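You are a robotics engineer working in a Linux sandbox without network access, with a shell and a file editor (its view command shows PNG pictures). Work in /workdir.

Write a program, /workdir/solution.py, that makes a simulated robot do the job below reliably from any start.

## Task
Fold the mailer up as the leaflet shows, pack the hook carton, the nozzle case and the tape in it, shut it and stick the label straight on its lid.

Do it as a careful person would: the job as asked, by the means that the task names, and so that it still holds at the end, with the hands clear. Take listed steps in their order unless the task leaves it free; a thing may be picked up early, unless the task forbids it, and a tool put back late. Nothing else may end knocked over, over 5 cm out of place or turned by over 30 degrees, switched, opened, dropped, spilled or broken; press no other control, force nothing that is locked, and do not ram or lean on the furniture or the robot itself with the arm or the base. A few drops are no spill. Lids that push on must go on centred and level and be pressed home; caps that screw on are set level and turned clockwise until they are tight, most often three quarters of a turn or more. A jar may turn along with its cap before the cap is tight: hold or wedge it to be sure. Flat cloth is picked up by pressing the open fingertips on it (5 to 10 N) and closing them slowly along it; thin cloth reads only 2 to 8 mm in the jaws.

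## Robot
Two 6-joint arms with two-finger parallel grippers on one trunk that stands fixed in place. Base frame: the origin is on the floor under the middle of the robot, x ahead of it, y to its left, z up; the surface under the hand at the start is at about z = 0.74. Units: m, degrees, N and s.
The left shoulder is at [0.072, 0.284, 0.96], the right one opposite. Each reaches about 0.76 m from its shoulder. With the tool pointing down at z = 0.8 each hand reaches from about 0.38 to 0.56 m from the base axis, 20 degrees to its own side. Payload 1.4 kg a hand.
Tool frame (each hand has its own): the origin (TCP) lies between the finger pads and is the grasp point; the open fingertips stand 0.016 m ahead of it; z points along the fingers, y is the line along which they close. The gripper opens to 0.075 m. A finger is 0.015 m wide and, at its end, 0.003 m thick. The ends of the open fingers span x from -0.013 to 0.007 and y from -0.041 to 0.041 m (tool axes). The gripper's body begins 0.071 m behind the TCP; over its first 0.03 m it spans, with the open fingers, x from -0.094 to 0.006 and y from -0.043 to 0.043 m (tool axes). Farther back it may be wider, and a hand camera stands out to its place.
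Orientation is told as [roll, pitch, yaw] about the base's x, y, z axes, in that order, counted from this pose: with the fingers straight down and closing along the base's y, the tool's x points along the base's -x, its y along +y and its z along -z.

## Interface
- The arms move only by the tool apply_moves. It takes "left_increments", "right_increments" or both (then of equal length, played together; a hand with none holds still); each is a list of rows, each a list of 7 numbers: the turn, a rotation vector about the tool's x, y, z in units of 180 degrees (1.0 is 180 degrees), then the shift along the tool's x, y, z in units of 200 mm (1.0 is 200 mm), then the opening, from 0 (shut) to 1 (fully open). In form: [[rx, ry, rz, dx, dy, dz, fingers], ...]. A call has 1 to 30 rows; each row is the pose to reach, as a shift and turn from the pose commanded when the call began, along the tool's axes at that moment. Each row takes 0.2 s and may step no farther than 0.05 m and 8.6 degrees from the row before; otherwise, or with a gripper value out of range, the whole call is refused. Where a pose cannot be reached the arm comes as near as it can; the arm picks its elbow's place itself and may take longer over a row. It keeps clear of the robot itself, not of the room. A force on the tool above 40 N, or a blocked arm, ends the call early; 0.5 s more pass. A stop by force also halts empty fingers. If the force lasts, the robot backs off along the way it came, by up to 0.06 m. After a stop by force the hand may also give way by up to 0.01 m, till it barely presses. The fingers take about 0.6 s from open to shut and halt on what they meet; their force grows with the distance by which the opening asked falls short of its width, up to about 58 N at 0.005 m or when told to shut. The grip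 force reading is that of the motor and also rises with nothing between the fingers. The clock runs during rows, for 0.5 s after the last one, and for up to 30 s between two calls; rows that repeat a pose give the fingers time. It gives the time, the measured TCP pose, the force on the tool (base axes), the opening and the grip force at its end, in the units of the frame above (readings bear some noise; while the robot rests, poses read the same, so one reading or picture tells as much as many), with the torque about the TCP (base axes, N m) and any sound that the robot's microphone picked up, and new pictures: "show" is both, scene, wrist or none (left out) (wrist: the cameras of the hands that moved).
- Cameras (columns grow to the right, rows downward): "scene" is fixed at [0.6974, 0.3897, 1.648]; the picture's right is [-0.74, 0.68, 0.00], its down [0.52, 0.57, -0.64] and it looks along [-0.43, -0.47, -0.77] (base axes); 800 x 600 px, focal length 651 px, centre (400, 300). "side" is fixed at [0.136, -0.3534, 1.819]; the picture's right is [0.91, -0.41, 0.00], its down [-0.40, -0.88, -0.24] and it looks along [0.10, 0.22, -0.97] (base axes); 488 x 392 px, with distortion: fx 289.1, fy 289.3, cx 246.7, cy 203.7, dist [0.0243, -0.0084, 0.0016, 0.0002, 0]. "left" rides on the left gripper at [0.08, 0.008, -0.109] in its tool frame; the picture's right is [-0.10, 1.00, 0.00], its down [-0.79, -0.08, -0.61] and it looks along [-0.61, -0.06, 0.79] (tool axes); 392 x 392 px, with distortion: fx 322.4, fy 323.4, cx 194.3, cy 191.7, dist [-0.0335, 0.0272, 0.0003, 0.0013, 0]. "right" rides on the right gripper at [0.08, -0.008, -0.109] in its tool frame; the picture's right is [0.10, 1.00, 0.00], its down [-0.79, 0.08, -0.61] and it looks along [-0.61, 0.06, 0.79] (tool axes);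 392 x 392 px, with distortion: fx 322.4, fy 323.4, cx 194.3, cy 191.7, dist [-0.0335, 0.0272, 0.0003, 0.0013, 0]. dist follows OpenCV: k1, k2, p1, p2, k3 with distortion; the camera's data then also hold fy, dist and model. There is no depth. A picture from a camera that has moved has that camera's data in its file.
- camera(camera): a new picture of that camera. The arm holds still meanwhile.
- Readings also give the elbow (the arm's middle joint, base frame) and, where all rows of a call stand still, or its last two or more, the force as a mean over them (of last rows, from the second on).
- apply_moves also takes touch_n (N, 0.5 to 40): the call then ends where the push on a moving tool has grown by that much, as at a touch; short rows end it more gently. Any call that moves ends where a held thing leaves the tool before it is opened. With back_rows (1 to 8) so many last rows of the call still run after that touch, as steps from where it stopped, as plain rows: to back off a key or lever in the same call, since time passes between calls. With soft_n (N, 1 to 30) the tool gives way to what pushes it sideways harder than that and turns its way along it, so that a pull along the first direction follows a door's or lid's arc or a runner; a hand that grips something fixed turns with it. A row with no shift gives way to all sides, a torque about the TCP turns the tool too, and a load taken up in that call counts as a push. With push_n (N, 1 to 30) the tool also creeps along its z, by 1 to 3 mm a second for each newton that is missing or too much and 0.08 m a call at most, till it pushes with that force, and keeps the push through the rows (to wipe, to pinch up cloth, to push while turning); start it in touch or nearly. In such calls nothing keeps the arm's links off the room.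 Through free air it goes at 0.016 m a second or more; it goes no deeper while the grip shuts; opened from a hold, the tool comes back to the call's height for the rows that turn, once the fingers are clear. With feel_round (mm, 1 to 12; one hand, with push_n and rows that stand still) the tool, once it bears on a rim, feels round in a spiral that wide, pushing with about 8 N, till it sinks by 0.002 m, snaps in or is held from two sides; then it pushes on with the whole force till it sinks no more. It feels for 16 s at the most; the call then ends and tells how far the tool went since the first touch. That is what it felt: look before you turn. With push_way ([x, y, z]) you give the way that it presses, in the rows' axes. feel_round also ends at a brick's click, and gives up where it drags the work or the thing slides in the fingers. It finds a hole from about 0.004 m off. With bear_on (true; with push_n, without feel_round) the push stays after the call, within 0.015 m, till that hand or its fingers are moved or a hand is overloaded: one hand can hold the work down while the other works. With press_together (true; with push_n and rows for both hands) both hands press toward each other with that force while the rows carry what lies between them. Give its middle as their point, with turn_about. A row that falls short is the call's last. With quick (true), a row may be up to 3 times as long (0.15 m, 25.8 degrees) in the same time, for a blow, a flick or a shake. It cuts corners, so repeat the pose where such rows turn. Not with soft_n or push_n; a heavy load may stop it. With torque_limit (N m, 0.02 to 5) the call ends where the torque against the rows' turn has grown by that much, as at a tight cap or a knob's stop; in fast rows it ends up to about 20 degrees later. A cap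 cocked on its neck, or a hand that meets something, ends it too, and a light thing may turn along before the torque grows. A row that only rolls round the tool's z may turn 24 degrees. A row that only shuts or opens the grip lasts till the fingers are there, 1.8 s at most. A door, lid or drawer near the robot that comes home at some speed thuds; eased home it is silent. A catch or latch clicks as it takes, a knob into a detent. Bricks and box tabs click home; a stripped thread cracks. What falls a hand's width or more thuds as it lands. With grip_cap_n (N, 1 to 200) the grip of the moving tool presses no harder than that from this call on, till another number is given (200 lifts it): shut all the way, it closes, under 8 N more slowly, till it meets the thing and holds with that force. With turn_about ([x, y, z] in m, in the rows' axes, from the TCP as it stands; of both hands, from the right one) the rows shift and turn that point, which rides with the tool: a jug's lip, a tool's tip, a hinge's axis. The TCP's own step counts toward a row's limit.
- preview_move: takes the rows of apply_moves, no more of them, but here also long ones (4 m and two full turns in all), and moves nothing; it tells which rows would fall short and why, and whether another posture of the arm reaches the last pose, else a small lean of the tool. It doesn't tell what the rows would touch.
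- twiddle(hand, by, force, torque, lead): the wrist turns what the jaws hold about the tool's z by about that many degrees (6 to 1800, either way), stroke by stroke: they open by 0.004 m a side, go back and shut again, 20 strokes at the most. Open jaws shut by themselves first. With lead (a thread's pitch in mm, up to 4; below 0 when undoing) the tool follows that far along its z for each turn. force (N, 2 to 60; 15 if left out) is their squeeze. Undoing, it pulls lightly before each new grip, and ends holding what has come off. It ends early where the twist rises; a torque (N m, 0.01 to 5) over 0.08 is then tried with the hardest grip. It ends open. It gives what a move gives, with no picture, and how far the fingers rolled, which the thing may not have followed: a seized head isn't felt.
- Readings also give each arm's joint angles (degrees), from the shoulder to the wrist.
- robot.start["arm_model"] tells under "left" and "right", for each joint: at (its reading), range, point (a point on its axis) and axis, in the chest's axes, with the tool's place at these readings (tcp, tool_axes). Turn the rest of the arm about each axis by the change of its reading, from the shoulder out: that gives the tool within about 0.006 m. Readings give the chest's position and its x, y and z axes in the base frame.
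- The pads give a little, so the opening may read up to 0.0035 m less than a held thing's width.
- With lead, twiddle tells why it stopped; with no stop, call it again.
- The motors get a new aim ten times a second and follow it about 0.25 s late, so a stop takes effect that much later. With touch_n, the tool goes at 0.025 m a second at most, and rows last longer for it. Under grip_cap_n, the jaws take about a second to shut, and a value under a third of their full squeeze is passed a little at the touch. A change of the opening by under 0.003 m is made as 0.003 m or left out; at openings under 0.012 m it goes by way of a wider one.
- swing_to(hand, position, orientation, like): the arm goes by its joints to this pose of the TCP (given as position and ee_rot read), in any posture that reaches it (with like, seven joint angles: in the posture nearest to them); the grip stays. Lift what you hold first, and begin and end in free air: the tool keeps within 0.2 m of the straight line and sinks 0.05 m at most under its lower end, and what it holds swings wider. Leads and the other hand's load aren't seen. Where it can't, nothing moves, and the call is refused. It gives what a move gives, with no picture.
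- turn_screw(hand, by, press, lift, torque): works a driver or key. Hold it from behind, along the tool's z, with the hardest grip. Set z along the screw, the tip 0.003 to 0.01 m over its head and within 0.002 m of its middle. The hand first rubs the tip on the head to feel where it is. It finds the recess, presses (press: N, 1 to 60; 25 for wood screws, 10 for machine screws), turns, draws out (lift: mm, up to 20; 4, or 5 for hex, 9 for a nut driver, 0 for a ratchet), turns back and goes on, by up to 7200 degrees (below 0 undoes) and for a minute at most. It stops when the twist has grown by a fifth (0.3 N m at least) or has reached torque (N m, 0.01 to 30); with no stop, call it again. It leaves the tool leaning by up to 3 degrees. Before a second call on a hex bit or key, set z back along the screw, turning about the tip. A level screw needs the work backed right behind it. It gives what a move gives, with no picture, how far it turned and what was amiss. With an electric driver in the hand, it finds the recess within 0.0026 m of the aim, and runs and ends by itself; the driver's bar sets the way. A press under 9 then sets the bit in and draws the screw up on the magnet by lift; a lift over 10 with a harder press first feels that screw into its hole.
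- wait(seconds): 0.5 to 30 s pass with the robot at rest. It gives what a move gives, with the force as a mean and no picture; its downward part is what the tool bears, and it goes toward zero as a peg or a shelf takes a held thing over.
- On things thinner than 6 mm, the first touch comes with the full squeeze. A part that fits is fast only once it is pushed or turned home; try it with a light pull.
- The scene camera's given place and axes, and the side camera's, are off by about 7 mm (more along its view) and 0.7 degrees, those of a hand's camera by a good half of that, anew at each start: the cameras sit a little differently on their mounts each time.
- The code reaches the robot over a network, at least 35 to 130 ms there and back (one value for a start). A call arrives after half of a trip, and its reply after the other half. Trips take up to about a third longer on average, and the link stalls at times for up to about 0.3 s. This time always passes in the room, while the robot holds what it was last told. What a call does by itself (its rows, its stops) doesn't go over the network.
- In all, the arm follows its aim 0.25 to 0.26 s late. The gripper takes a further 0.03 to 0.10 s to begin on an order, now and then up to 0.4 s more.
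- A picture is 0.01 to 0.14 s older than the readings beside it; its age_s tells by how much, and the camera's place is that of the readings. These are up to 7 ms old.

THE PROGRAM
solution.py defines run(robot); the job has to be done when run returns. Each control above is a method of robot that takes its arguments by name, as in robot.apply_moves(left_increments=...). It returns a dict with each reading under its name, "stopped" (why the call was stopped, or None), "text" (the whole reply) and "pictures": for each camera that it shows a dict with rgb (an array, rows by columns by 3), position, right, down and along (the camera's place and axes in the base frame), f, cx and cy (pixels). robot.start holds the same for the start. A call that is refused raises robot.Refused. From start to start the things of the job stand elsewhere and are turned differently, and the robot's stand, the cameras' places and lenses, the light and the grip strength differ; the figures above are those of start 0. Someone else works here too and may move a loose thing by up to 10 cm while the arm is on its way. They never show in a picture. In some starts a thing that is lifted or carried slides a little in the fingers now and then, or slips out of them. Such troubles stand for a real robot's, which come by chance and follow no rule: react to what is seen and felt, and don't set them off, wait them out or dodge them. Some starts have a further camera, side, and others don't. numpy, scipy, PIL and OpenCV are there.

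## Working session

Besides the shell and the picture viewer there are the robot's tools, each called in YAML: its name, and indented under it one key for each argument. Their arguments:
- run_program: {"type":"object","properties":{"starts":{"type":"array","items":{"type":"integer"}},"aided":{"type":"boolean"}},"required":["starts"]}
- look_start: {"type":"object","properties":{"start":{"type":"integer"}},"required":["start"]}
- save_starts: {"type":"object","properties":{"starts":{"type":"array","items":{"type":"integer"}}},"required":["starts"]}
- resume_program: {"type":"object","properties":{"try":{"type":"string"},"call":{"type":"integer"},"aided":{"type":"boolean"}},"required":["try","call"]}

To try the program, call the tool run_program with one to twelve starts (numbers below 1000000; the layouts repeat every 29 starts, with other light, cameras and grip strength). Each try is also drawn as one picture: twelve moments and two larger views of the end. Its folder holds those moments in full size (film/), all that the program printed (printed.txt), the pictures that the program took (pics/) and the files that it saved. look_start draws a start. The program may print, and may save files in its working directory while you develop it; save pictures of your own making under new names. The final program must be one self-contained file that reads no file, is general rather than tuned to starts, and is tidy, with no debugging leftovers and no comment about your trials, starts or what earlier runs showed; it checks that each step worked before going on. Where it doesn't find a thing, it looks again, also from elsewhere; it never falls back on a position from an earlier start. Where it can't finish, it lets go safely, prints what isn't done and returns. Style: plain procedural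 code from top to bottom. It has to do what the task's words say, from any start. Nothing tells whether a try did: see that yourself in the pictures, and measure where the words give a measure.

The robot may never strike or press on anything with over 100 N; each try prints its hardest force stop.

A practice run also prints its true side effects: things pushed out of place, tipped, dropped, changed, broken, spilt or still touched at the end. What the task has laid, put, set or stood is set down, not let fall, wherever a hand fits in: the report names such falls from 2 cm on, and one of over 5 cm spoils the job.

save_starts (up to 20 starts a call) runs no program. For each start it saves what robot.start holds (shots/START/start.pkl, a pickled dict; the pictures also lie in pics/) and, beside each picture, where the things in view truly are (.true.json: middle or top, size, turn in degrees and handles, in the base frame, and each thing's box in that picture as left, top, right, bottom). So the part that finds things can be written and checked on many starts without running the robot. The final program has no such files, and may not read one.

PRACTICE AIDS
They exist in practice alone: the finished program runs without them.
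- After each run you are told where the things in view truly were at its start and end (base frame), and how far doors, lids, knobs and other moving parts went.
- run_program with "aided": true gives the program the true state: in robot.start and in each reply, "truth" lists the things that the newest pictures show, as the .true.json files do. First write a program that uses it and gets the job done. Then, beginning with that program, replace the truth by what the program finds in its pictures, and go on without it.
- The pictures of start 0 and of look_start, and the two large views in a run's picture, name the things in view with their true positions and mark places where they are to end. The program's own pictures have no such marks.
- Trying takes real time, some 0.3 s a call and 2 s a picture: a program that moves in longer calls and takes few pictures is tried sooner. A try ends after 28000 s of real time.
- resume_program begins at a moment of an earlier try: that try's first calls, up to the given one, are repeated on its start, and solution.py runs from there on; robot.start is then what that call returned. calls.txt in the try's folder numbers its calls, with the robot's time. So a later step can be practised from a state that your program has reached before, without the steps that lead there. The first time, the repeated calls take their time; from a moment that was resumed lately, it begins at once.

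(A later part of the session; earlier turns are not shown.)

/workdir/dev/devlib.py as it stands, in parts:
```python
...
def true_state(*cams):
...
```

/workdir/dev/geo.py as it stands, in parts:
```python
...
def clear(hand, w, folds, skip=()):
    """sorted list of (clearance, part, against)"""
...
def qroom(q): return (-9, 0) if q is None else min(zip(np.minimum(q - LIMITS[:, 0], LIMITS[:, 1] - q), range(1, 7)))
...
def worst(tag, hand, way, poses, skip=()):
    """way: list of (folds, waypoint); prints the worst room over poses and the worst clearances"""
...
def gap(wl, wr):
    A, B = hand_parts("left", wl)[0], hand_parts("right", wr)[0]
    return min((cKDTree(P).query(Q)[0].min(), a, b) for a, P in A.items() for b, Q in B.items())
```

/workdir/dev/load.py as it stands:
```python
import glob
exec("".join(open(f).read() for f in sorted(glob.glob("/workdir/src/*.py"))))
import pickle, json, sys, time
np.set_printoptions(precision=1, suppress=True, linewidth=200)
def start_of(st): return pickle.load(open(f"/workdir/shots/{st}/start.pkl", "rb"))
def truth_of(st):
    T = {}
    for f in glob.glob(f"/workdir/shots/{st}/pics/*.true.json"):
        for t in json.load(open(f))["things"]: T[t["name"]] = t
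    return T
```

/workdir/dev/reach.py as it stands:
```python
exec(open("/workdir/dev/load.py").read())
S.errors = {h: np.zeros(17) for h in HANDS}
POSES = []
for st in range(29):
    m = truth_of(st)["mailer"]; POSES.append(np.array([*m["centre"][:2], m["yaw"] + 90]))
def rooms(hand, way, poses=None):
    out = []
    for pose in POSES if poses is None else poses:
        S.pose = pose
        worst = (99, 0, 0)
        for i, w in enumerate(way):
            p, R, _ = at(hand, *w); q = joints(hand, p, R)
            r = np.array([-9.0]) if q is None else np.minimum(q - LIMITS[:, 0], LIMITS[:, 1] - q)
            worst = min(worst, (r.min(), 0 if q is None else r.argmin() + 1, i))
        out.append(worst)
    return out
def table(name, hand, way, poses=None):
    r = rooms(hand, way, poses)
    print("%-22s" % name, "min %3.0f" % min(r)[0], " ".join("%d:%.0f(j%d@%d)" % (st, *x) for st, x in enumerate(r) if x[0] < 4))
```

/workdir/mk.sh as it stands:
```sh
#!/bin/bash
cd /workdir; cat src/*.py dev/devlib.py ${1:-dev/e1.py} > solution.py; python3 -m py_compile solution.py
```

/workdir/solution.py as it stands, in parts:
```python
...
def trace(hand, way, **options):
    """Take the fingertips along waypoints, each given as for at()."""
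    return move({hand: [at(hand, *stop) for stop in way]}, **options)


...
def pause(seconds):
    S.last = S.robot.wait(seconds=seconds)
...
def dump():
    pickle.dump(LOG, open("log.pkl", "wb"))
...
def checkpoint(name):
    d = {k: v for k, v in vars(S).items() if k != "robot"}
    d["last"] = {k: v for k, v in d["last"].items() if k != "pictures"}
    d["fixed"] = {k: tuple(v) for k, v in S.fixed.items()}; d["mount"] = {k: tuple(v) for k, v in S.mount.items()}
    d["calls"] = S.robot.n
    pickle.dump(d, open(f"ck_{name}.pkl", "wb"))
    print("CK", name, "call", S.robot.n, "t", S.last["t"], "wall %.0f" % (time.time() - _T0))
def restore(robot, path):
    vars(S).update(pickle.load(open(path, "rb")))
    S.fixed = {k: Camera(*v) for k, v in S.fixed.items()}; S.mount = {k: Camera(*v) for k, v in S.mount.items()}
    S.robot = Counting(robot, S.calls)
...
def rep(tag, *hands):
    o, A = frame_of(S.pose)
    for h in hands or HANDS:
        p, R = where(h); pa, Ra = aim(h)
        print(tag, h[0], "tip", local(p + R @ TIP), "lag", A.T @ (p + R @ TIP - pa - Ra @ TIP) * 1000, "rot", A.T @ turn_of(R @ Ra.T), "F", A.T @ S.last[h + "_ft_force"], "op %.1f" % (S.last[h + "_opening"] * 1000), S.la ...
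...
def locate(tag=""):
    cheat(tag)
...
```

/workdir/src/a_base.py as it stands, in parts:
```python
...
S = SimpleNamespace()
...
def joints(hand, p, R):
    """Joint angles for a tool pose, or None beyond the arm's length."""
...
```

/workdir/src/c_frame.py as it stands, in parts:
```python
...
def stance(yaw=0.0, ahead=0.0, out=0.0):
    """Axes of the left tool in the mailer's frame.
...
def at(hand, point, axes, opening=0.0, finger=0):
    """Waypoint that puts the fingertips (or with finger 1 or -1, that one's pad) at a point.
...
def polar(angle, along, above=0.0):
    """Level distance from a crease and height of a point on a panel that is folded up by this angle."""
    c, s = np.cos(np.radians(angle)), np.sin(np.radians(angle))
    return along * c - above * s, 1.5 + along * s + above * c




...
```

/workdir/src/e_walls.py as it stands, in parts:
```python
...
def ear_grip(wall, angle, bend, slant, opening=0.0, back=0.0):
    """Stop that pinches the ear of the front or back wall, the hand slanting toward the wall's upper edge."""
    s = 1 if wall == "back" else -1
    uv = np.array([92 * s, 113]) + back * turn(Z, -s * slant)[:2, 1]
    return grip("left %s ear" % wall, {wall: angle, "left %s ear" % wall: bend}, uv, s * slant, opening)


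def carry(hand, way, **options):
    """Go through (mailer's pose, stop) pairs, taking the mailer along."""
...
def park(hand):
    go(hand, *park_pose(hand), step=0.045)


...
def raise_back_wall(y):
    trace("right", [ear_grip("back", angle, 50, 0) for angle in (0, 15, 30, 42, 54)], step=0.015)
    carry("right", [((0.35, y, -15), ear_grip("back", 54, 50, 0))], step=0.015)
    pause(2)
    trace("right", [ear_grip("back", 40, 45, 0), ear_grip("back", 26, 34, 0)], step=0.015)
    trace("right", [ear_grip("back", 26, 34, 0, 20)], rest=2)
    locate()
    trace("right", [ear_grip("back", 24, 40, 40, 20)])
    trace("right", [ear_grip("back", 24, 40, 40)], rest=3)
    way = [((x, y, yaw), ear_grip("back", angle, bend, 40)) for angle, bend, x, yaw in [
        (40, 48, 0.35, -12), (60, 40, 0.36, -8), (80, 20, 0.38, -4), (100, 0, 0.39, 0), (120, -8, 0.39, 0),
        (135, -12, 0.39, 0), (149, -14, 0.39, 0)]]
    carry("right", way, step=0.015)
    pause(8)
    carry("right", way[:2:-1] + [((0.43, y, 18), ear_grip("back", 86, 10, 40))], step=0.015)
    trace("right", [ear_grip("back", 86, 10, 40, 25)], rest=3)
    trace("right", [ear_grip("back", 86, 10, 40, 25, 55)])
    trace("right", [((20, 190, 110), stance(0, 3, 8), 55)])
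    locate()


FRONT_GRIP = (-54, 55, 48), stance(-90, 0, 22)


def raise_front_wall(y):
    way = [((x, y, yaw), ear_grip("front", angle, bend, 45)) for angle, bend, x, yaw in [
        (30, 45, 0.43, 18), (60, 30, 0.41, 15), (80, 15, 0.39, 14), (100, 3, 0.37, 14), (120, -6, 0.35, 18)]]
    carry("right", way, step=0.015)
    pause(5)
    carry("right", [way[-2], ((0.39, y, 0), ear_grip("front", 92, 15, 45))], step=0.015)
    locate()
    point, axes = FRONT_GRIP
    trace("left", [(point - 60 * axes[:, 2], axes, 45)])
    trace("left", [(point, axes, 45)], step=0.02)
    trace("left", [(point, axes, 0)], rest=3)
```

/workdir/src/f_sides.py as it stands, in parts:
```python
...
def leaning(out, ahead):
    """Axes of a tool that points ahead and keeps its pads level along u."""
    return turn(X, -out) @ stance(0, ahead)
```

```bash
cd /workdir && cat > dev/p3.py <<'EOF'
exec(open("/workdir/dev/geo.py").read())
for slant in (40, 50):
  for wall, bend in ((149, -14), (160, -25), (160, -40), (170, -30), (170, -45), (170, -60), (176, -45), (176, -60)):
    w = ear_grip("back", wall, bend, slant)
    S.pose = np.array([0.38, 0, 0]); c, q = clear("right", w, {"back": wall, "right back ear": bend}, ("back ear",))
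    seen = {}
    for x in c: seen.setdefault(x[1:], x)
    out = []
    for y in (-0.12, 0, 0.12):
        r = []
        for yaw in (-20, -10, 0):
            S.pose = np.array([0.38, y, yaw]); p, R, _ = at("right", *w); r.append("%3.0fj%d" % qroom(joints("right", p, R)))
        out.append(" ".join(r))
    print(slant, wall, bend, " | ".join(out), "  ", "; ".join("%.0f %s/%s" % x for x in list(seen.values())[:4]))
EOF
python3 dev/p3.py
```

```text
40 149 -14 -10j4  10j3  -6j6 |  -3j4   4j4  19j4 |  22j4  20j4  24j4    1 finger/right wing; 2 house/right wing; 18 finger/back; 19 finger/right outer
40 160 -25 -18j4  -2j6 -17j6 |  -1j4   3j4  10j6 |  26j4  22j4  23j6    0 finger/right wing; 4 house/right wing; 8 arm/body; 18 finger/back
40 160 -40   2j6 -13j6 -28j6 |  15j3  11j6  -2j6 |  36j6  24j6  12j6    8 finger/right wing; 9 house/right wing; 18 finger/back; 22 finger/right outer
40 170 -30 -37j4 -14j4 -21j6 |  -9j4 -10j4  -1j4 |  23j4  15j4  15j6    -10 arm/body; 2 finger/right wing; 5 house/table; 6 house/right wing
40 170 -45  -2j4 -16j6 -31j6 |  16j3   6j6  -7j6 |  30j6  17j6   6j6    3 arm/body; 10 finger/right wing; 11 house/right wing; 17 finger/right outer
40 170 -60  -7j6 -22j6 -36j6 |  15j6  -0j6 -14j6 |  26j6  12j6  -0j6    16 finger/right wing; 17 finger/back; 18 house/right wing; 20 arm/body
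40 176 -45 -22j4 -17j6 -31j6 |  13j4   4j6  -8j6 |  27j6  14j6   4j6    -12 arm/body; 0 house/table; 8 house/right front ear; 10 finger/right wing
40 176 -60  -7j6 -22j6 -36j6 |  14j6  -1j6 -15j6 |  25j6  11j6  -2j6    -1 arm/body; 14 house/table; 16 finger/right wing; 16 finger/right outer
50 149 -14 -15j4   3j4   7j6 |   9j4   8j4  14j4 |  35j4  28j4  27j4    0 house/right wing; 2 finger/right wing; 3 arm/body; 14 house/lid
50 160 -25 -28j4 -13j4  -5j6 |   6j4   1j4   5j4 |  36j4  26j4  23j4    -12 arm/body; 0 finger/right wing; 0 house/right wing; 13 house/lid
50 160 -40   2j3  -4j6 -18j6 |  18j3  16j6   4j6 |  40j6  27j6  16j6    0 finger/right wing; 0 house/right wing; 4 arm/body; 12 house/lid
50 170 -30 -44j4 -35j4 -15j4 |  -4j4 -13j4 -12j4 |  30j4  17j4  12j4    -26 arm/body; -6 house/table; 0 finger/right wing; 0 house/right front ear
50 170 -45 -17j4 -13j4 -21j6 |  20j3  10j6  -2j6 |  34j6  20j6   9j6    -17 arm/body; 0 finger/right wing; 1 house/right wing; 2 house/table
50 170 -60  -2j6 -17j6 -30j6 |  19j6   3j6 -10j6 |  30j6  15j6   2j6    -7 arm/body; 6 house/right wing; 6 finger/right wing; 9 house/lid
50 176 -45 -32j4 -31j4 -22j6 |  13j4  -1j4  -4j4 |  30j6  16j6   6j6    -29 arm/body; -15 house/table; 0 house/right front ear; 0 finger/right wing
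50 176 -60  -3j6 -18j6 -30j6 |  17j6   1j6 -12j6 |  28j6  12j6  -1j6    -21 arm/body; -5 house/table; 2 house/right front ear; 6 house/right wing
```

```bash
cd /workdir && python3 dev/p2.py && cat > dev/p3.py <<'EOF'
exec(open("/workdir/dev/geo.py").read())
def stop(angle, ahead, out, v=68, lift=0):
    back, z = polar(angle, 52, -2 - 7 * np.sin(np.radians(angle)) - lift)
    return (54 + back, v, z), stance(0, ahead, out), 0
P = [(0.39, y, yaw) for y, yaw in ((-0.12, -10), (-0.12, 0), (0, 0), (0.12, 0))]
for a, ah, out in ((138, 0, 40), (138, 0, 50), (155, 0, 35), (172, 0, 25), (120, 0, 55), (105, -8, 55), (90, -12, 55), (90, 0, 55)):
    w = stop(a, ah, out)
    worst("%d %d %d" % (a, ah, out), "left", [({"back": a}, w)], P, ("back",))
    if a == 138:
        for pose in P:
            S.pose = np.array(pose, float); print("   gap", gap(w, ear_grip("back", 140, -12, 40)))
EOF
python3 dev/p3.py
```

```text
 0  0.31 -0.11  21  tray 0.38 -0.48  feeder 0.38 0.28  -8 |  -0.11..-0.05  -0.08..-0.04  -0.12..-0.04  -0.07..-0.04  -0.08..-0.03
 1  0.44 -0.13 -11  tray 0.51 -0.43  feeder 0.46 0.30 -27 |  -0.06..-0.01  -0.15.. 0.02  -0.25..-0.01  -0.14..-0.02  -0.17..-0.03
 2  0.32 -0.11  -2  tray 0.46 -0.45  feeder 0.40 0.25 -17 |  -0.11..-0.07  -0.14..-0.06  -0.16..-0.06  -0.12..-0.08  -0.13..-0.07
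 3  0.38  0.00  -3  tray 0.49 -0.39  feeder 0.42 0.35 -30 |   0.00.. 0.03  -0.02.. 0.05  -0.15.. 0.03  -0.01.. 0.02  -0.01.. 0.02
 4  0.27 -0.08  -6  tray 0.36 -0.38  feeder 0.32 0.37  11 |  -0.02.. 0.06   0.02.. 0.05   0.02.. 0.05   0.02.. 0.06   0.00.. 0.12
 5  0.35  0.02  13  tray 0.42 -0.35  feeder 0.41 0.40  -9 |   0.03.. 0.08   0.04.. 0.08  -0.06.. 0.08   0.05.. 0.07   0.05.. 0.07
 6  0.32  0.00  19  tray 0.38 -0.33  feeder 0.42 0.35 -26 |  -0.02.. 0.03   0.02.. 0.05   0.02.. 0.03   0.01.. 0.02   0.00.. 0.01
 7  0.41 -0.07  31  tray 0.60 -0.38  feeder 0.46 0.36   4 |  -0.07.. 0.04  -0.25.. 0.12  -0.25.. 0.05  -0.09.. 0.04  -0.15.. 0.04
 8  0.37 -0.13 -18  tray 0.49 -0.44  feeder 0.44 0.31  14 |  -0.07..-0.02  -0.06.. 0.06  -0.15..-0.01  -0.05..-0.02  -0.06..-0.01
 9  0.46 -0.05   4  tray 0.56 -0.40  feeder 0.56 0.37  -2 |  -0.03.. 0.19  -0.25.. 0.19  -0.25.. 0.19  -0.08.. 0.19  -0.11.. 0.06
10  0.43 -0.18 -11  tray 0.62 -0.46  feeder 0.50 0.25 -11 |  -0.11..-0.04  -0.25.. 0.12  -0.25..-0.04  -0.25..-0.05  -0.25..-0.06
11  0.29  0.02  -4  tray 0.43 -0.31  feeder 0.34 0.42  -2 |   0.08.. 0.10   0.04.. 0.10  -0.04.. 0.10   0.06.. 0.11   0.03.. 0.16
12  0.26 -0.09 -23  tray 0.25 -0.44  feeder 0.37 0.32  25 |  -0.14.. 0.00  -0.07..-0.02  -0.06..-0.02  -0.07..-0.02  -0.09.. 0.03
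13  0.36 -0.14 -15  tray 0.47 -0.43  feeder 0.45 0.24   1 |  -0.11..-0.08  -0.13..-0.02  -0.13..-0.07  -0.12..-0.08  -0.12..-0.08
14  0.42  0.05   1  tray 0.53 -0.30  feeder 0.48 0.43   3 |   0.09.. 0.12   0.05.. 0.19  -0.10.. 0.12   0.06.. 0.11   0.05.. 0.11
15  0.35 -0.13 -12  tray 0.54 -0.37  feeder 0.48 0.26  -3 |  -0.06..-0.06  -0.07.. 0.05  -0.15..-0.04  -0.06..-0.05  -0.06..-0.06
16  0.47  0.00  -5  tray 0.50 -0.36  feeder 0.57 0.36   7 |   0.03.. 0.19   0.02.. 0.19  -0.21.. 0.19   0.03.. 0.19  -0.01.. 0.05
17  0.38  0.09  -6  tray 0.40 -0.28  feeder 0.48 0.45 -21 |   0.06.. 0.15   0.12.. 0.19   0.10.. 0.16   0.12.. 0.15   0.11.. 0.13
18  0.36  0.04  -5  tray 0.45 -0.30  feeder 0.49 0.42   6 |   0.02.. 0.12   0.01.. 0.19   0.01.. 0.11   0.02.. 0.09   0.02.. 0.09
19  0.33  0.04  14  tray 0.43 -0.32  feeder 0.42 0.38  -8 |   0.03.. 0.06   0.00.. 0.07  -0.02.. 0.07   0.01.. 0.06   0.00.. 0.06
20  0.33 -0.06  13  tray 0.36 -0.39  feeder 0.37 0.30 -11 |  -0.08..-0.03  -0.06..-0.02  -0.06..-0.02  -0.07..-0.02  -0.07.. 0.03
21  0.26 -0.10   0  tray 0.36 -0.39  feeder 0.36 0.29 -32 |       -             -        -0.06..-0.05       -        -0.04.. 0.01
22  0.43  0.07   5  tray 0.59 -0.27  feeder 0.45 0.47  -5 |   0.02.. 0.15  -0.08.. 0.18  -0.25.. 0.16  -0.07.. 0.15  -0.12.. 0.15
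23  0.31  0.07   1  tray 0.52 -0.33  feeder 0.37 0.42  19 |   0.00.. 0.11   0.00.. 0.09  -0.08.. 0.09   0.00.. 0.09   0.01.. 0.12
24  0.35 -0.05 -20  tray 0.42 -0.38  feeder 0.46 0.37 -24 |  -0.05.. 0.07  -0.06.. 0.10  -0.06.. 0.07  -0.06.. 0.06  -0.06.. 0.04
25  0.30 -0.02  -6  tray 0.33 -0.40  feeder 0.41 0.38  -7 |  -0.06.. 0.06   0.01.. 0.06   0.01.. 0.06   0.00.. 0.06  -0.01.. 0.05
26  0.41  0.01 -16  tray 0.48 -0.35  feeder 0.50 0.39  15 |   0.04.. 0.13   0.04.. 0.19  -0.03.. 0.08   0.05.. 0.06   0.04.. 0.05
27  0.31 -0.05  -4  tray 0.52 -0.33  feeder 0.37 0.38  -7 |   0.05.. 0.06   0.02.. 0.06  -0.11.. 0.06   0.03.. 0.06   0.02.. 0.10
28  0.33  0.00   4  tray 0.49 -0.29  feeder 0.39 0.38   2 |   0.03.. 0.06   0.03.. 0.05   0.02.. 0.05   0.03.. 0.06   0.03.. 0.06
138 0 40 0 room  46 j3 (0.39, -0.12, -10) | 6 finger/lid; 7 finger/left wing; 10 finger/left back ear
   gap (np.float64(173.39710599005664), 'finger', 'finger')
   gap (np.float64(173.39710599005664), 'finger', 'finger')
   gap (np.float64(173.39710599005664), 'finger', 'finger')
   gap (np.float64(173.39710599005664), 'finger', 'finger')
138 0 50 0 room  38 j5 (0.39, 0.12, 0) | 6 finger/lid; 7 finger/left back ear; 7 finger/left wing
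   gap (np.float64(173.7851444688331), 'finger', 'finger')
   gap (np.float64(173.7851444688331), 'finger', 'finger')
   gap (np.float64(173.7851444688331), 'finger', 'finger')
   gap (np.float64(173.7851444688331), 'finger', 'finger')
155 0 35 0 room  48 j3 (0.39, -0.12, -10) | 6 finger/lid; 9 finger/left wing; 12 finger/left back ear
172 0 25 0 room  43 j3 (0.39, -0.12, -10) | 6 finger/lid; 7 finger/base; 11 finger/left wing
120 0 55 0 room  33 j5 (0.39, 0.12, 0) | 4 finger/left back ear; 5 finger/lid; 6 finger/left wing
105 -8 55 0 room  28 j3 (0.39, -0.12, -10) | 3 finger/left back ear; 5 finger/lid; 5 finger/left wing
90 -12 55 0 room   4 j3 (0.39, -0.12, -10) | 2 finger/left back ear; 3 finger/lid; 4 finger/left wing
90 0 55  0 room  33 j5 (0.39, 0.12, 0) | 0 finger/left wing; 0 finger/left back ear; 0 finger/lid
```

```bash
cd /workdir && cat runs/048_start28/printed.txt; tail -25 runs/048_start28/solution.py; tail -12 runs/050_start28/solution.py; python3 - <<'EOF'
s = open("src/e_walls.py").read()
a = s.index("    way = [((x, y, yaw), ear_grip(\"back\", angle, bend, 40))"); b = s.index("FRONT_GRIP =")
s = s[:a] + '''    way = [((x, y, yaw), ear_grip("back", angle, bend, 40)) for angle, bend, x, yaw in [
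        (40, 48, 0.35, -12), (60, 40, 0.36, -8), (80, 20, 0.38, -4), (100, 0, 0.39, 0), (120, -8, 0.39, 0),
        (138, -12, 0.39, 0)]]
    carry("right", way, step=0.015)
    locate("138")


def crease_back_wall(peak=175):
    """Take the leaning back wall over with the left fingertips and press it flat, so that it stays upright after."""
    def stop(angle, off=0.0, v=66):
        back, z = polar(angle, 52, -2 - 7 * np.sin(np.radians(angle)) - off)
        lean = np.interp(angle, [90, 120, 138, 172], [55, 55, 45, 25])
        return (54 + back, v, z), stance(0, np.interp(angle, [90, 120], [-8, 0]), lean), 0

    angle = S.folds["back"]
    trace("left", [stop(angle, 60, 120), stop(angle, 15)])
    trace("left", [stop(angle, -2)], step=0.008); locate("touch"); rep("")
    trace("right", [ear_grip("back", angle + 3, -10, 40, 26)], rest=2)
    trace("right", [ear_grip("back", angle + 3, -10, 40, 26, 60)]); locate("let go")
    trace("left", [stop(a) for a in np.linspace(angle + 5, peak, 5)], step=0.01); rep("", "left"); locate("peak")
    pause(2)
    trace("left", [stop(a) for a in (160, 145, 130, 115, 100, 88)], step=0.015); locate("back")
    trace("left", [stop(88, 10, 170)]); locate("off")


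''' + s[b:]
open("src/e_walls.py", "w").write(s)
EOF
cat > dev/e1.py <<'EOF'
def run(robot):
    restore(robot, "/workdir/runs/036_start28/ck_a.pkl")
    raise_back_wall(0.04); checkpoint("a")
    crease_back_wall(); checkpoint("b")
    dump()
EOF
./mk.sh
```

```text
 t73 moved [3.2 0.8] -1 tilt 0 back=24 RBE=27 front=1
 t100 moved [15.6 21.2] -6 tilt 0 back=24 lid=-2 RBE=3 RW=-16 front=1
 t105 moved [0. 0.] 0 tilt 0 LFE=1 LT=1 back=81 lid=-2 RBE=3 RW=-16
CK a call 81 t 122.8 wall 113
 t135 moved [-10.7   8.9] 7 tilt 2 LFE=1 LT=1 RFE=7 back=79 lid=-1 RBE=3 RW=-16 front=90
handover t141 (array([ 9.4, -3.2]), '-0', 2) FW=90 LFE=1 LWT=1 RBE=3 RFE=8
    l tip [-53.3  56.2  47.7] lag [ 0.7  1.2 -0.3] rot [-0.1  0.4  0. ] F [-0.2 -0.1  0.2] op 2.7 
    r tip [ -50.6 -115.7   39.7] lag [ 0.6 -0.1  0.5] rot [-0.1 -0.5  0.3] F [ 1.9 -1.4  0.2] op 2.1 
held t147 moved [ 3.6 -3.5] 0 tilt 0 LFE=1 LT=1 RFE=10 back=79 lid=-1 RBE=3 RW=-16 front=90
held t147 (array([ 7.5, -1.9]), '-0', 0) BW=79 FW=90 LFE=1 LWT=1 L=-1 RFE=10
    l tip [-56.8  57.4  43.7] lag [ 0.8 -1.1  0.7] rot [-0.4  0.1 -0.1] F [-0.4  0.7  1.9] op 2.7 
CK b call 95 t 147.2 wall 173
def cheat(tag="", *cams):
    S.tag = tag
    pose, S.folds, tilt, S.T = true_state(*cams)
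    print(tag, "t%.0f" % S.last["t"], "moved", local(np.r_[pose[:2], TABLE])[:2], "%.0f" % (pose[2] - S.pose[2]), "tilt", tilt, " ".join("%s=%.0f" % ("".join(w[0] for w in k.split()).upper() if " " in k else k, v) for k, v in S.folds.items() if abs(v) > 1))
    S.pose = pose
def preview(hand, stops):
    p0, R0 = S.command[hand]; rows = []
    for st in stops:
        p, R, op = at(hand, *st); p, R = read_pose(hand, p, R)
        rows.append([*(turn_of(R0.T @ R) / 180), *(R0.T @ (p - p0) / 0.2), op / JAW])
    return S.robot.preview_move(**{hand + "_increments": rows})

def locate(tag=""):
    cheat(tag)
def run(robot):
    restore(robot, "/workdir/runs/036_start28/ck_a.pkl")
    y = 0.04
    raise_back_wall(y)
    take_ear("front", 45); checkpoint("a")
    raise_front_wall(y); tell("handover", "left", "right")
    trace("right", [ear_grip("front", 90, 10, 45, 25)], rest=3)
    trace("right", [ear_grip("front", 90, 10, 45, 25, 55)])
    trace("left", [(np.array(FRONT_GRIP[0]) - [0, 0, 5], FRONT_GRIP[1])], step=0.005)
    park("right"); locate("held"); tell("held", "left"); checkpoint("b")
    dump()
    restore(robot, "/workdir/runs/048_start28/ck_b.pkl")
    bear_down("left", np.array(FRONT_GRIP[0]) + [-3.6, 3.5, -5], FRONT_GRIP[1], 15); checkpoint("a")
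    hand, wall = "right", "back"
    def stop(bend, along=33, off=5):
        R, p = placings({wall: S.folds[wall], "left %s ear" % wall: bend})["left %s ear" % wall]
        stances = EAR_STANCES[wall]
        angles = [np.interp(bend, list(stances), column) for column in zip(*stances.values())]
        return R @ [83 if wall == "back" else -83, 90 + along, -off] + p, stance(*angles), 0
    point, axes, _ = stop(3, off=18)
    for i, w in enumerate([((60, 200, 130), stance(0, 0, 30), 0), (point + [0, 45, 10], axes, 0), (point, axes, 0)] + [stop(b) for b in np.linspace(3, 138, 10)]):
        trace(hand, [w], step=0.015); S.tag = str(i); f = true_state("scene")[1]; print(i, {k: round(a) for k, a in f.items() if k in ("back", "lid", "right wing", "right back ear", "flap")}, lag(hand), S.last["right_ft_force"])
    dump()
```

resume_program:
  try: "036_start28"
  call: 49
  aided: true

```text
start 28: the program ran to its end; ended at 99 s after 28 calls; force stops 0; side effects: none; picture: runs/058_start28/film.png
truly, at the start (base frame, m): mailer middle [0.33, 0.002, 0.741], turned -86.0 degrees; hook carton middle [0.574, -0.285, 0.752], turned -83.0 degrees; mailer inside top [0.334, 0.002, 0.743], turned -86.0 degrees; nozzle case middle [0.494, -0.289, 0.752], turned -93.0 degrees; tape middle [0.414, -0.293, 0.752], turned 93.0 degrees; label middle [0.349, 0.374, 0.815], turned -88.0 degrees; mailer left outer wall middle [0.321, 0.127, 0.741], turned to -0.0 degrees (shut 90.0, open 0.0); mailer left wall top middle [0.319, 0.163, 0.741], turned to 0.0 degrees (shut 90.0, open 0.0); mailer left back ear middle [0.407, 0.121, 0.741], turned to 0.0 degrees (shut 90.0, open 0.0); mailer left front ear middle [0.237, 0.109, 0.741], turned to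 -0.0 degrees (shut 90.0, open 0.0); mailer left inner wall middle [0.316, 0.198, 0.741], turned to 0.0 degrees (shut 90.0, open 0.0); mailer back wall middle [0.416, 0.007, 0.741], turned to -0.0 degrees (shut 90.0, open 0.0); mailer front wall middle [0.244, -0.004, 0.741], turned to 0.0 degrees (shut 90.0, open 0.0); mailer left lid wing middle [0.494, 0.119, 0.741], turned to 0.0 degrees (shut 90.0, open 0.0); mailer lid middle [0.501, 0.013, 0.741], turned to -0.0 degrees (shut 90.0, open 0.0); mailer right outer wall middle [0.338, -0.124, 0.741], turned to -0.0 degrees (shut 90.0, open 0.0)
truly, at the end (base frame, m): mailer middle [0.282, 0.023, 0.741], turned -56.0 degrees; hook carton middle [0.574, -0.285, 0.752], turned -83.0 degrees; mailer inside top [0.285, 0.025, 0.743], turned -56.0 degrees; nozzle case middle [0.494, -0.289, 0.752], turned -93.0 degrees; tape middle [0.414, -0.293, 0.752], turned 93.0 degrees; label middle [0.349, 0.374, 0.815], turned -88.0 degrees; mailer left back ear middle [0.271, 0.153, 0.771], turned to -1.1 degrees (shut 90.0, open 0.0); mailer left lid wing middle [0.293, 0.157, 0.855], turned to 1.1 degrees (shut 90.0, open 0.0); mailer right wall top middle [0.371, -0.112, 0.742], turned to -0.0 degrees (shut 90.0, open 0.0); mailer right inner wall middle [0.391, -0.141, 0.742], turned to 0.0 degrees (shut 90.0, open 0.0); mailer right outer wall middle [0.352, -0.082, 0.742], turned to 0.0 degrees (shut 90.0, open 0.0); mailer right back ear middle [0.395, -0.038, 0.772], turned to 3.9 degrees (shut 90.0, open 0.0); mailer right lid wing middle [0.414, -0.015, 0.854], turned to -13.2 degrees (shut 90.0, open 0.0); mailer left outer wall middle [0.212, 0.128, 0.742], turned to 0.0 degrees (shut 90.0, open 0.0); mailer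 back wall middle [0.334, 0.058, 0.773], turned to 75.2 degrees (shut 90.0, open 0.0); mailer right front ear middle [0.274, -0.119, 0.742], turned to 0.1 degrees (shut 90.0, open 0.0)
truly, parts that move: mailer left outer wall turns from 90 (shut) to 0 (open) degrees: -0 at the start, -0 to 2.1 on the way, 0 at the end; mailer left wall top turns from 90 (shut) to 0 (open) degrees: 0 at the start, 0 to 0.8 on the way, 0.8 at the end; mailer left back ear turns from 90 (shut) to 0 (open) degrees: 0 at the start, -4 to 0 on the way, -1.1 at the end; mailer left front ear turns from 90 (shut) to 0 (open) degrees: -0 at the start, -0 to -0 on the way, -0 at the end; mailer left inner wall turns from 90 (shut) to 0 (open) degrees: 0 at the start, 0 to 0 on the way, 0 at the end; mailer back wall turns from 90 (shut) to 0 (open) degrees: -0 at the start, -0 to 137.4 on the way, 75.2 at the end; mailer front wall turns from 90 (shut) to 0 (open) degrees: 0 at the start, 0 to 2.1 on the way, 1.3 at the end; mailer left lid wing turns from 90 (shut) to 0 (open) degrees: 0 at the start, 0 to 1.1 on the way, 1.1 at the end
 t73 moved [3.2 0.8] -1 tilt 0 back=24 RBE=27
138 t82 moved [-4.7 18.9] -3 tilt 2 back=137 lid=-6 RBE=-11 RW=-30
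CK a call 61 t 82.1 wall 37
touch t86 moved [ 0. -1.] 0 tilt 2 LO=2 back=137 lid=-6 RBE=-11 RW=-30 LBE=-4
 l tip [20.7 67.6 40.8] lag [1.4 0.6 0.2] rot [-0.1 -0.2 -0.1] F [ 5.3 -0.4 -2.1] op 0.0 
 r tip [  35.7 -124.    33.8] lag [-3.9  4.7  3.3] rot [1.8 1.  0.8] F [-0.3 -0.6  1.7] op 2.1 
let go t89 moved [-36.8  17.3] 7 tilt 0 back=86 RBE=4 RW=-13
 l tip [ 2.2 66.9  9.8] lag [-0.2  0.9  1.2] rot [ 0.   0.1 -0.1] F [-1.2  0.8  1.4] op 0.0 
peak t91 moved [-43.1 -25.8] 15 tilt 0 back=84 RBE=4 RW=-13
back t97 moved [-40.  -11.4] 15 tilt 0 back=75 RBE=4 RW=-13
SHORT None ["left hand out of reach, approached as far as the arm can: row 3 (row 3: the arm would meet the robot's body; short by 0.038 m and 4.0 degrees)"]
```

```bash
cd /workdir && python3 dev/show.py 058 "[2,3,4,5,6,7]" 500 3
```

```text
(no output)
```

View /workdir/v/a.png

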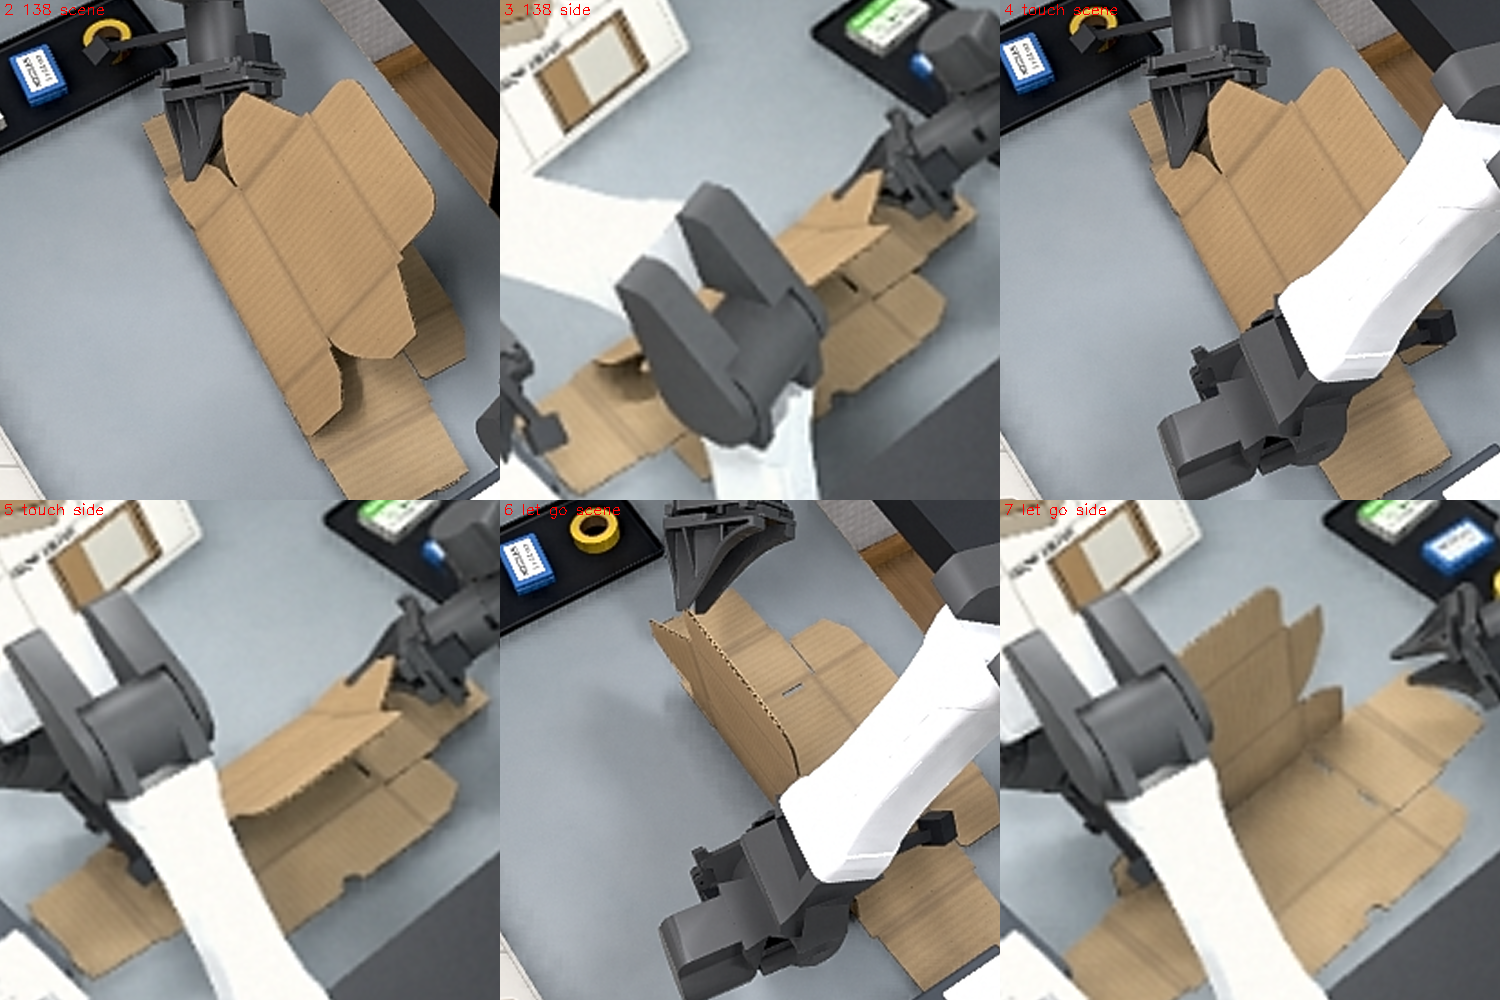

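```bash
cd /workdir && cat > dev/p3.py <<'EOF'
exec(open("/workdir/dev/geo.py").read())
import itertools
wall = 168
for slant in (30, 40):
  for y in (-0.12, -0.06, 0, 0.06, 0.12):
    cand = []
    for x, yaw, bend in itertools.product((0.36, 0.39, 0.42, 0.45), range(-40, 11, 5), range(-65, -24, 5)):
        S.pose = np.array([x, y, yaw]); w = ear_grip("back", wall, bend, slant)
        p, R, _ = at("right", *w); r = qroom(joints("right", p, R))
        if r[0] > 0: cand.append((r, x, yaw, bend))
    cand.sort(reverse=True); out = []
    for r, x, yaw, bend in cand[:60:3]:
        S.pose = np.array([x, y, yaw]); w = ear_grip("back", wall, bend, slant)
        c, q = clear("right", w, {"back": wall, "right back ear": bend}, ("back ear", "wing"))
        c = [k for k in c if k[2] in ("table", "body")]
        if c[0][0] > 5: out.append("%.0fj%d x%.2f yaw%d b%d %.0f%s" % (*r, x, yaw, bend, c[0][0], c[0][2]))
    print(slant, y, " | ".join(out[:6]))
EOF
python3 dev/p3.py
```

```text
30 -0.12 15j6 x0.42 yaw-40 b-60 19body | 14j6 x0.42 yaw-40 b-65 30body | 11j6 x0.45 yaw-40 b-65 59body | 6j6 x0.42 yaw-35 b-65 36body | 2j6 x0.45 yaw-20 b-25 7body | 1j6 x0.39 yaw-30 b-65 14body
30 -0.06 25j3 x0.42 yaw-40 b-60 23body | 23j6 x0.45 yaw-40 b-55 33body | 21j6 x0.39 yaw-35 b-65 8body | 19j6 x0.42 yaw-35 b-55 13body | 16j6 x0.45 yaw-35 b-55 37body | 14j6 x0.45 yaw-35 b-65 60table
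30 0 33j6 x0.42 yaw-40 b-65 33body | 32j3 x0.42 yaw-40 b-55 16body | 30j6 x0.45 yaw-40 b-60 54body | 29j3 x0.45 yaw-40 b-45 9body | 27j6 x0.45 yaw-35 b-45 15body | 26j6 x0.45 yaw-35 b-50 28body
30 0.06 40j6 x0.45 yaw-40 b-45 16body | 39j6 x0.45 yaw-40 b-50 29body | 36j6 x0.39 yaw-35 b-65 12body | 35j6 x0.45 yaw-40 b-65 60table | 34j6 x0.42 yaw-35 b-55 25body | 33j6 x0.45 yaw-35 b-45 21body
30 0.12 47j6 x0.42 yaw-40 b-50 10body | 46j6 x0.42 yaw-40 b-55 19body | 45j6 x0.45 yaw-40 b-45 21body | 44j6 x0.45 yaw-40 b-50 34body | 42j6 x0.39 yaw-35 b-60 5body
40 -0.12 20j6 x0.42 yaw-40 b-65 17body | 10j6 x0.45 yaw-35 b-60 27body | 4j6 x0.42 yaw-30 b-65 18body
40 -0.06 30j6 x0.42 yaw-40 b-65 19body | 26j3 x0.45 yaw-40 b-50 9body | 21j6 x0.45 yaw-35 b-55 22body | 19j6 x0.45 yaw-35 b-60 35body | 14j6 x0.42 yaw-30 b-65 25body
40 0 38j6 x0.42 yaw-40 b-65 21body | 37j3 x0.42 yaw-40 b-55 5body | 35j6 x0.45 yaw-40 b-60 37table | 30j6 x0.45 yaw-35 b-50 18body | 26j6 x0.45 yaw-35 b-65 41table
40 0.06 47j6 x0.42 yaw-40 b-55 8body | 46j6 x0.42 yaw-40 b-60 15body | 45j6 x0.45 yaw-40 b-45 12body | 43j6 x0.45 yaw-40 b-55 32table | 36j6 x0.45 yaw-35 b-50 24body | 35j6 x0.45 yaw-35 b-55 32table
40 0.12 50j6 x0.45 yaw-40 b-45 16body | 49j6 x0.45 yaw-40 b-50 27body | 44j6 x0.42 yaw-35 b-55 15body
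```

```bash
cd /workdir && cat > dev/e1.py <<'EOF'
def run(robot):
    restore(robot, "/workdir/runs/058_start28/ck_a.pkl")
    def stop(angle, off=0.0, v=40, along=55):
        back, z = polar(angle, along, -2 - 7 * np.sin(np.radians(angle)) - off)
        return (54 + back, v, z), stance(0, -5, 0), 0
    angle = S.folds["back"]
    trace("left", [stop(angle, 70, 70), stop(angle, 15)])
    trace("left", [stop(angle, -2), stop(148)], step=0.008); locate("touch"); rep("")
    trace("right", [ear_grip("back", angle + 5, -12, 40, 12)], rest=2); locate("open"); rep("")
    trace("right", [ear_grip("back", angle + 5, -12, 40, 26)], rest=2); locate("open"); rep("")
    trace("left", [stop(a) for a in np.linspace(150, 178, 5)], step=0.01); rep(""); locate("peak")
    trace("left", [stop(a) for a in (160, 148)], step=0.01); rep(""); locate("148")
    trace("right", [ear_grip("back", angle + 5, -12, 40, 0)], rest=3); locate("shut"); rep("")
    trace("left", [stop(angle, 15), stop(angle, 70, 70)]); park("left")
    carry("right", [((0.39, 0.04, 0), ear_grip("back", 120, -8, 40)), ((0.39, 0.04, 0), ear_grip("back", 100, 0, 40)), ((0.43, 0.04, 18), ear_grip("back", 95, 10, 40))], step=0.015)
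    trace("right", [ear_grip("back", 95, 10, 40, 25)], rest=3)
    trace("right", [ear_grip("back", 95, 10, 40, 25, 55)]); locate("free"); checkpoint("a")
    dump()
EOF
./mk.sh
```

```text
(no output)
```

resume_program:
  try: "058_start28"
  call: 61
  aided: true

```text
start 28: the program ran to its end; ended at 105 s after 26 calls; force stops 0; side effects: none; picture: runs/059_start28/film.png
truly, at the start (base frame, m): mailer middle [0.33, 0.002, 0.741], turned -86.0 degrees; hook carton middle [0.574, -0.285, 0.752], turned -83.0 degrees; mailer inside top [0.334, 0.002, 0.743], turned -86.0 degrees; nozzle case middle [0.494, -0.289, 0.752], turned -93.0 degrees; tape middle [0.414, -0.293, 0.752], turned 93.0 degrees; label middle [0.349, 0.374, 0.815], turned -88.0 degrees; mailer left outer wall middle [0.321, 0.127, 0.741], turned to -0.0 degrees (shut 90.0, open 0.0); mailer left wall top middle [0.319, 0.163, 0.741], turned to 0.0 degrees (shut 90.0, open 0.0); mailer left back ear middle [0.407, 0.121, 0.741], turned to 0.0 degrees (shut 90.0, open 0.0); mailer left front ear middle [0.237, 0.109, 0.741], turned to -0.0 degrees (shut 90.0, open 0.0); mailer left inner wall middle [0.316, 0.198, 0.741], turned to 0.0 degrees (shut 90.0, open 0.0); mailer back wall middle [0.416, 0.007, 0.741], turned to -0.0 degrees (shut 90.0, open 0.0); mailer front wall middle [0.244, -0.004, 0.741], turned to 0.0 degrees (shut 90.0, open 0.0); mailer left lid wing middle [0.494, 0.119, 0.741], turned to 0.0 degrees (shut 90.0, open 0.0); mailer lid middle [0.501, 0.013, 0.741], turned to -0.0 degrees (shut 90.0, open 0.0); mailer right outer wall middle [0.338, -0.124, 0.741], turned to -0.0 degrees (shut 90.0, open 0.0)
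truly, at the end (base frame, m): mailer middle [0.445, 0.054, 0.741], turned -79.0 degrees; hook carton middle [0.574, -0.285, 0.752], turned -83.0 degrees; mailer inside top [0.449, 0.055, 0.743], turned -79.0 degrees; nozzle case middle [0.494, -0.289, 0.752], turned -93.0 degrees; tape middle [0.414, -0.293, 0.752], turned 93.0 degrees; label middle [0.349, 0.374, 0.815], turned -88.0 degrees; mailer right back ear middle [0.522, -0.048, 0.772], turned to 2.7 degrees (shut 90.0, open 0.0); mailer right lid wing middle [0.547, -0.032, 0.855], turned to -28.3 degrees (shut 90.0, open 0.0); mailer right wall top middle [0.475, -0.105, 0.742], turned to -0.0 degrees (shut 90.0, open 0.0); mailer right inner wall middle [0.481, -0.14, 0.742], turned to -0.0 degrees (shut 90.0, open 0.0); mailer right outer wall middle [0.468, -0.07, 0.742], turned to 0.0 degrees (shut 90.0, open 0.0); mailer right front ear middle [0.382, -0.074, 0.742], turned to 0.1 degrees (shut 90.0, open 0.0); mailer lid middle [0.517, 0.067, 0.857], turned to -1.4 degrees (shut 90.0, open 0.0); mailer back wall middle [0.503, 0.065, 0.774], turned to 81.3 degrees (shut 90.0, open 0.0); order tray middle [0.494, -0.289, 0.746], turned -87.0 degrees; label feeder middle [0.386, 0.375, 0.777], turned -88.0 degrees
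truly, parts that move: mailer left outer wall turns from 90 (shut) to 0 (open) degrees: -0 at the start, -0 to 1.9 on the way, 0.6 at the end; mailer left wall top turns from 90 (shut) to 0 (open) degrees: 0 at the start, 0 to 0 on the way, 0 at the end; mailer left back ear turns from 90 (shut) to 0 (open) degrees: 0 at the start, -15.6 to 0 on the way, -11.3 at the end; mailer left front ear turns from 90 (shut) to 0 (open) degrees: -0 at the start, -0 to -0 on the way, -0 at the end; mailer left inner wall turns from 90 (shut) to 0 (open) degrees: 0 at the start, 0 to 0 on the way, 0 at the end; mailer back wall turns from 90 (shut) to 0 (open) degrees: -0 at the start, -0 to 145.3 on the way, 81.3 at the end; mailer front wall turns from 90 (shut) to 0 (open) degrees: 0 at the start, 0 to 2.2 on the way, 1.2 at the end; mailer left lid wing turns from 90 (shut) to 0 (open) degrees: 0 at the start, 0 to 0.1 on the way, 0.1 at the end
touch t87 moved [-1. -1.] 0 tilt 2 back=139 lid=-6 RBE=-13 RW=-33 LBE=-6
 l tip [17.1 41.1 39.7] lag [5.8 0.  4.2] rot [-0.3 -0.9 -0. ] F [ 4.2 -0.3  7.7] op 0.0 
 r tip [  35.9 -125.5   31.8] lag [-4.8  3.2  1.4] rot [0.9 0.5 1.4] F [-1.2  1.  -2.2] op 2.1 
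open t89 moved [-5.1  2.8] -2 tilt 0 back=137 lid=-4 RBE=-7 RW=-39 LBE=-5
 l tip [19.7 40.2 39.3] lag [4.5 1.4 3.8] rot [ 0.  -0.6 -0. ] F [0.7 1.1 5.5] op 0.0 
 r tip [  32.9 -116.2   25.2] lag [-3.3 -2.2 -3.5] rot [-0.7  0.7  0.2] F [-0.6 -2.   1.4] op 12.0 
open t90 moved [-3.2  2.7] -2 tilt 1 back=136 lid=-6 RBE=-6 RW=-38 LBE=-4
 l tip [20.6 39.1 39.2] lag [3.5 2.4 3.8] rot [ 0.2 -0.5 -0. ] F [2.2 0.8 5.5] op 0.0 
 r tip [  30.8 -118.3   23.9] lag [-3.5 -4.2 -4.9] rot [-0.8  0.8  0.1] F [ 0.1 -2.2 -1.3] op 25.8 
 l tip [ 8.8 40.1 24.1] lag [ 9.6  0.1 18.4] rot [-0.8 -1.8  0.3] F [ 8.1  1.4 32.4] op 0.0 
 r tip [  29.9 -117.4   23.9] lag [-4.4 -3.3 -4.8] rot [-0.7  0.9  0.3] F [-1.9 -1.4 -2.7] op 25.8 
peak t92 moved [-2.  -0.2] -1 tilt 0 back=145 lid=-12 RBE=-16 RW=-55 LBE=-16
 l tip [16.1 40.1 36.1] lag [5.8 0.1 0.6] rot [-0.  -1.4  0. ] F [-0.3  1.2  2.3] op 0.0 
 r tip [  35.  -115.    26.6] lag [-3.3 -1.7 -2.2] rot [-0.2  0.5  0.5] F [-1.9 -1.2 -0.6] op 25.8 
148 t93 moved [-1.1  0.9] 0 tilt 0 back=141 lid=-4 RBE=-16 RW=-59 LBE=-15
shut t95 moved [-5.6  4.3] -2 tilt 1 back=141 lid=-2 RBE=-14 RW=-46 LBE=-12
 l tip [18.9 37.  37.1] lag [3.  1.5 1.6] rot [ 0.4 -0.7  0. ] F [-1.5  0.8  3.4] op 0.0 
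 r tip [  32.9 -117.3   25.7] lag [-3.9 -1.7 -3. ] rot [-0.2  1.   0.4] F [ 0.2 -0.8  0.3] op 2.1 
free t104 moved [11.5 12. ] -7 tilt 0 back=81 RBE=3 RW=-28 LBE=-12?
CK a call 87 t 104.3 wall 83
```

```bash
cd /workdir && git init -q 2>/dev/null; python3 - <<'EOF'
s = open("src/e_walls.py").read()
a = s.index("    way = [((x, y, yaw), ear_grip(\"back\", angle, bend, 40))"); b = s.index("FRONT_GRIP =")
s = s[:a] + '''    way = [((x, y, yaw), ear_grip("back", angle, bend, 40)) for angle, bend, x, yaw in [
        (40, 48, 0.35, -12), (60, 40, 0.36, -8), (80, 20, 0.38, -4), (100, 0, 0.39, 0), (120, -8, 0.39, 0),
        (135, -12, 0.39, 0), (143, -13, 0.39, 0)]]
    carry("right", way, step=0.015)
    pause(3)
    carry("right", way[:2:-1] + [((0.43, y, 18), ear_grip("back", 86, 10, 40))], step=0.015)
    trace("right", [ear_grip("back", 86, 10, 40, 25)], rest=3)
    trace("right", [ear_grip("back", 86, 10, 40, 25, 55)])
    trace("right", [((20, 190, 110), stance(0, 3, 8), 55)])
    locate()


''' + s[b:]
open("src/e_walls.py", "w").write(s)
s = open("dev/devlib.py").read()
s += '''
def fine(tag=""):
    S.tag = tag; f = true_state("scene")[1]
    print(tag, " ".join("%s=%.1f" % ("".join(w[0] for w in k.split()).upper() if " " in k else k, v) for k, v in f.items() if abs(v) > 2 and k in S.fresh))
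'''
open("dev/devlib.py", "w").write(s)
EOF
rm -rf .git
cat > dev/e1.py <<'EOF'
def run(robot):
    restore(robot, "/workdir/runs/057_start28/ck_b.pkl")
    hand = "right"; A = leaning(0, 25)
    for op in (16, 16, 30, 30, 45, 45):
        trace(hand, [((-5, 90, 16), A, op)], rest=2); fine("open %d" % op)
        trace(hand, [((-5, 90, 14), A, 0)], rest=3); fine("shut"); rep("", hand)
    for dv in (8, -8, 12, -12):
        trace(hand, [((-5, 90 + dv, 14), A, 11)], rest=2); fine("dv %d" % dv)
    trace(hand, [((-5, 90, 14), A, 0)], rest=3); fine("shut"); rep("", hand); checkpoint("a")
    dump()
EOF
./mk.sh
```

```text
(no output)
```

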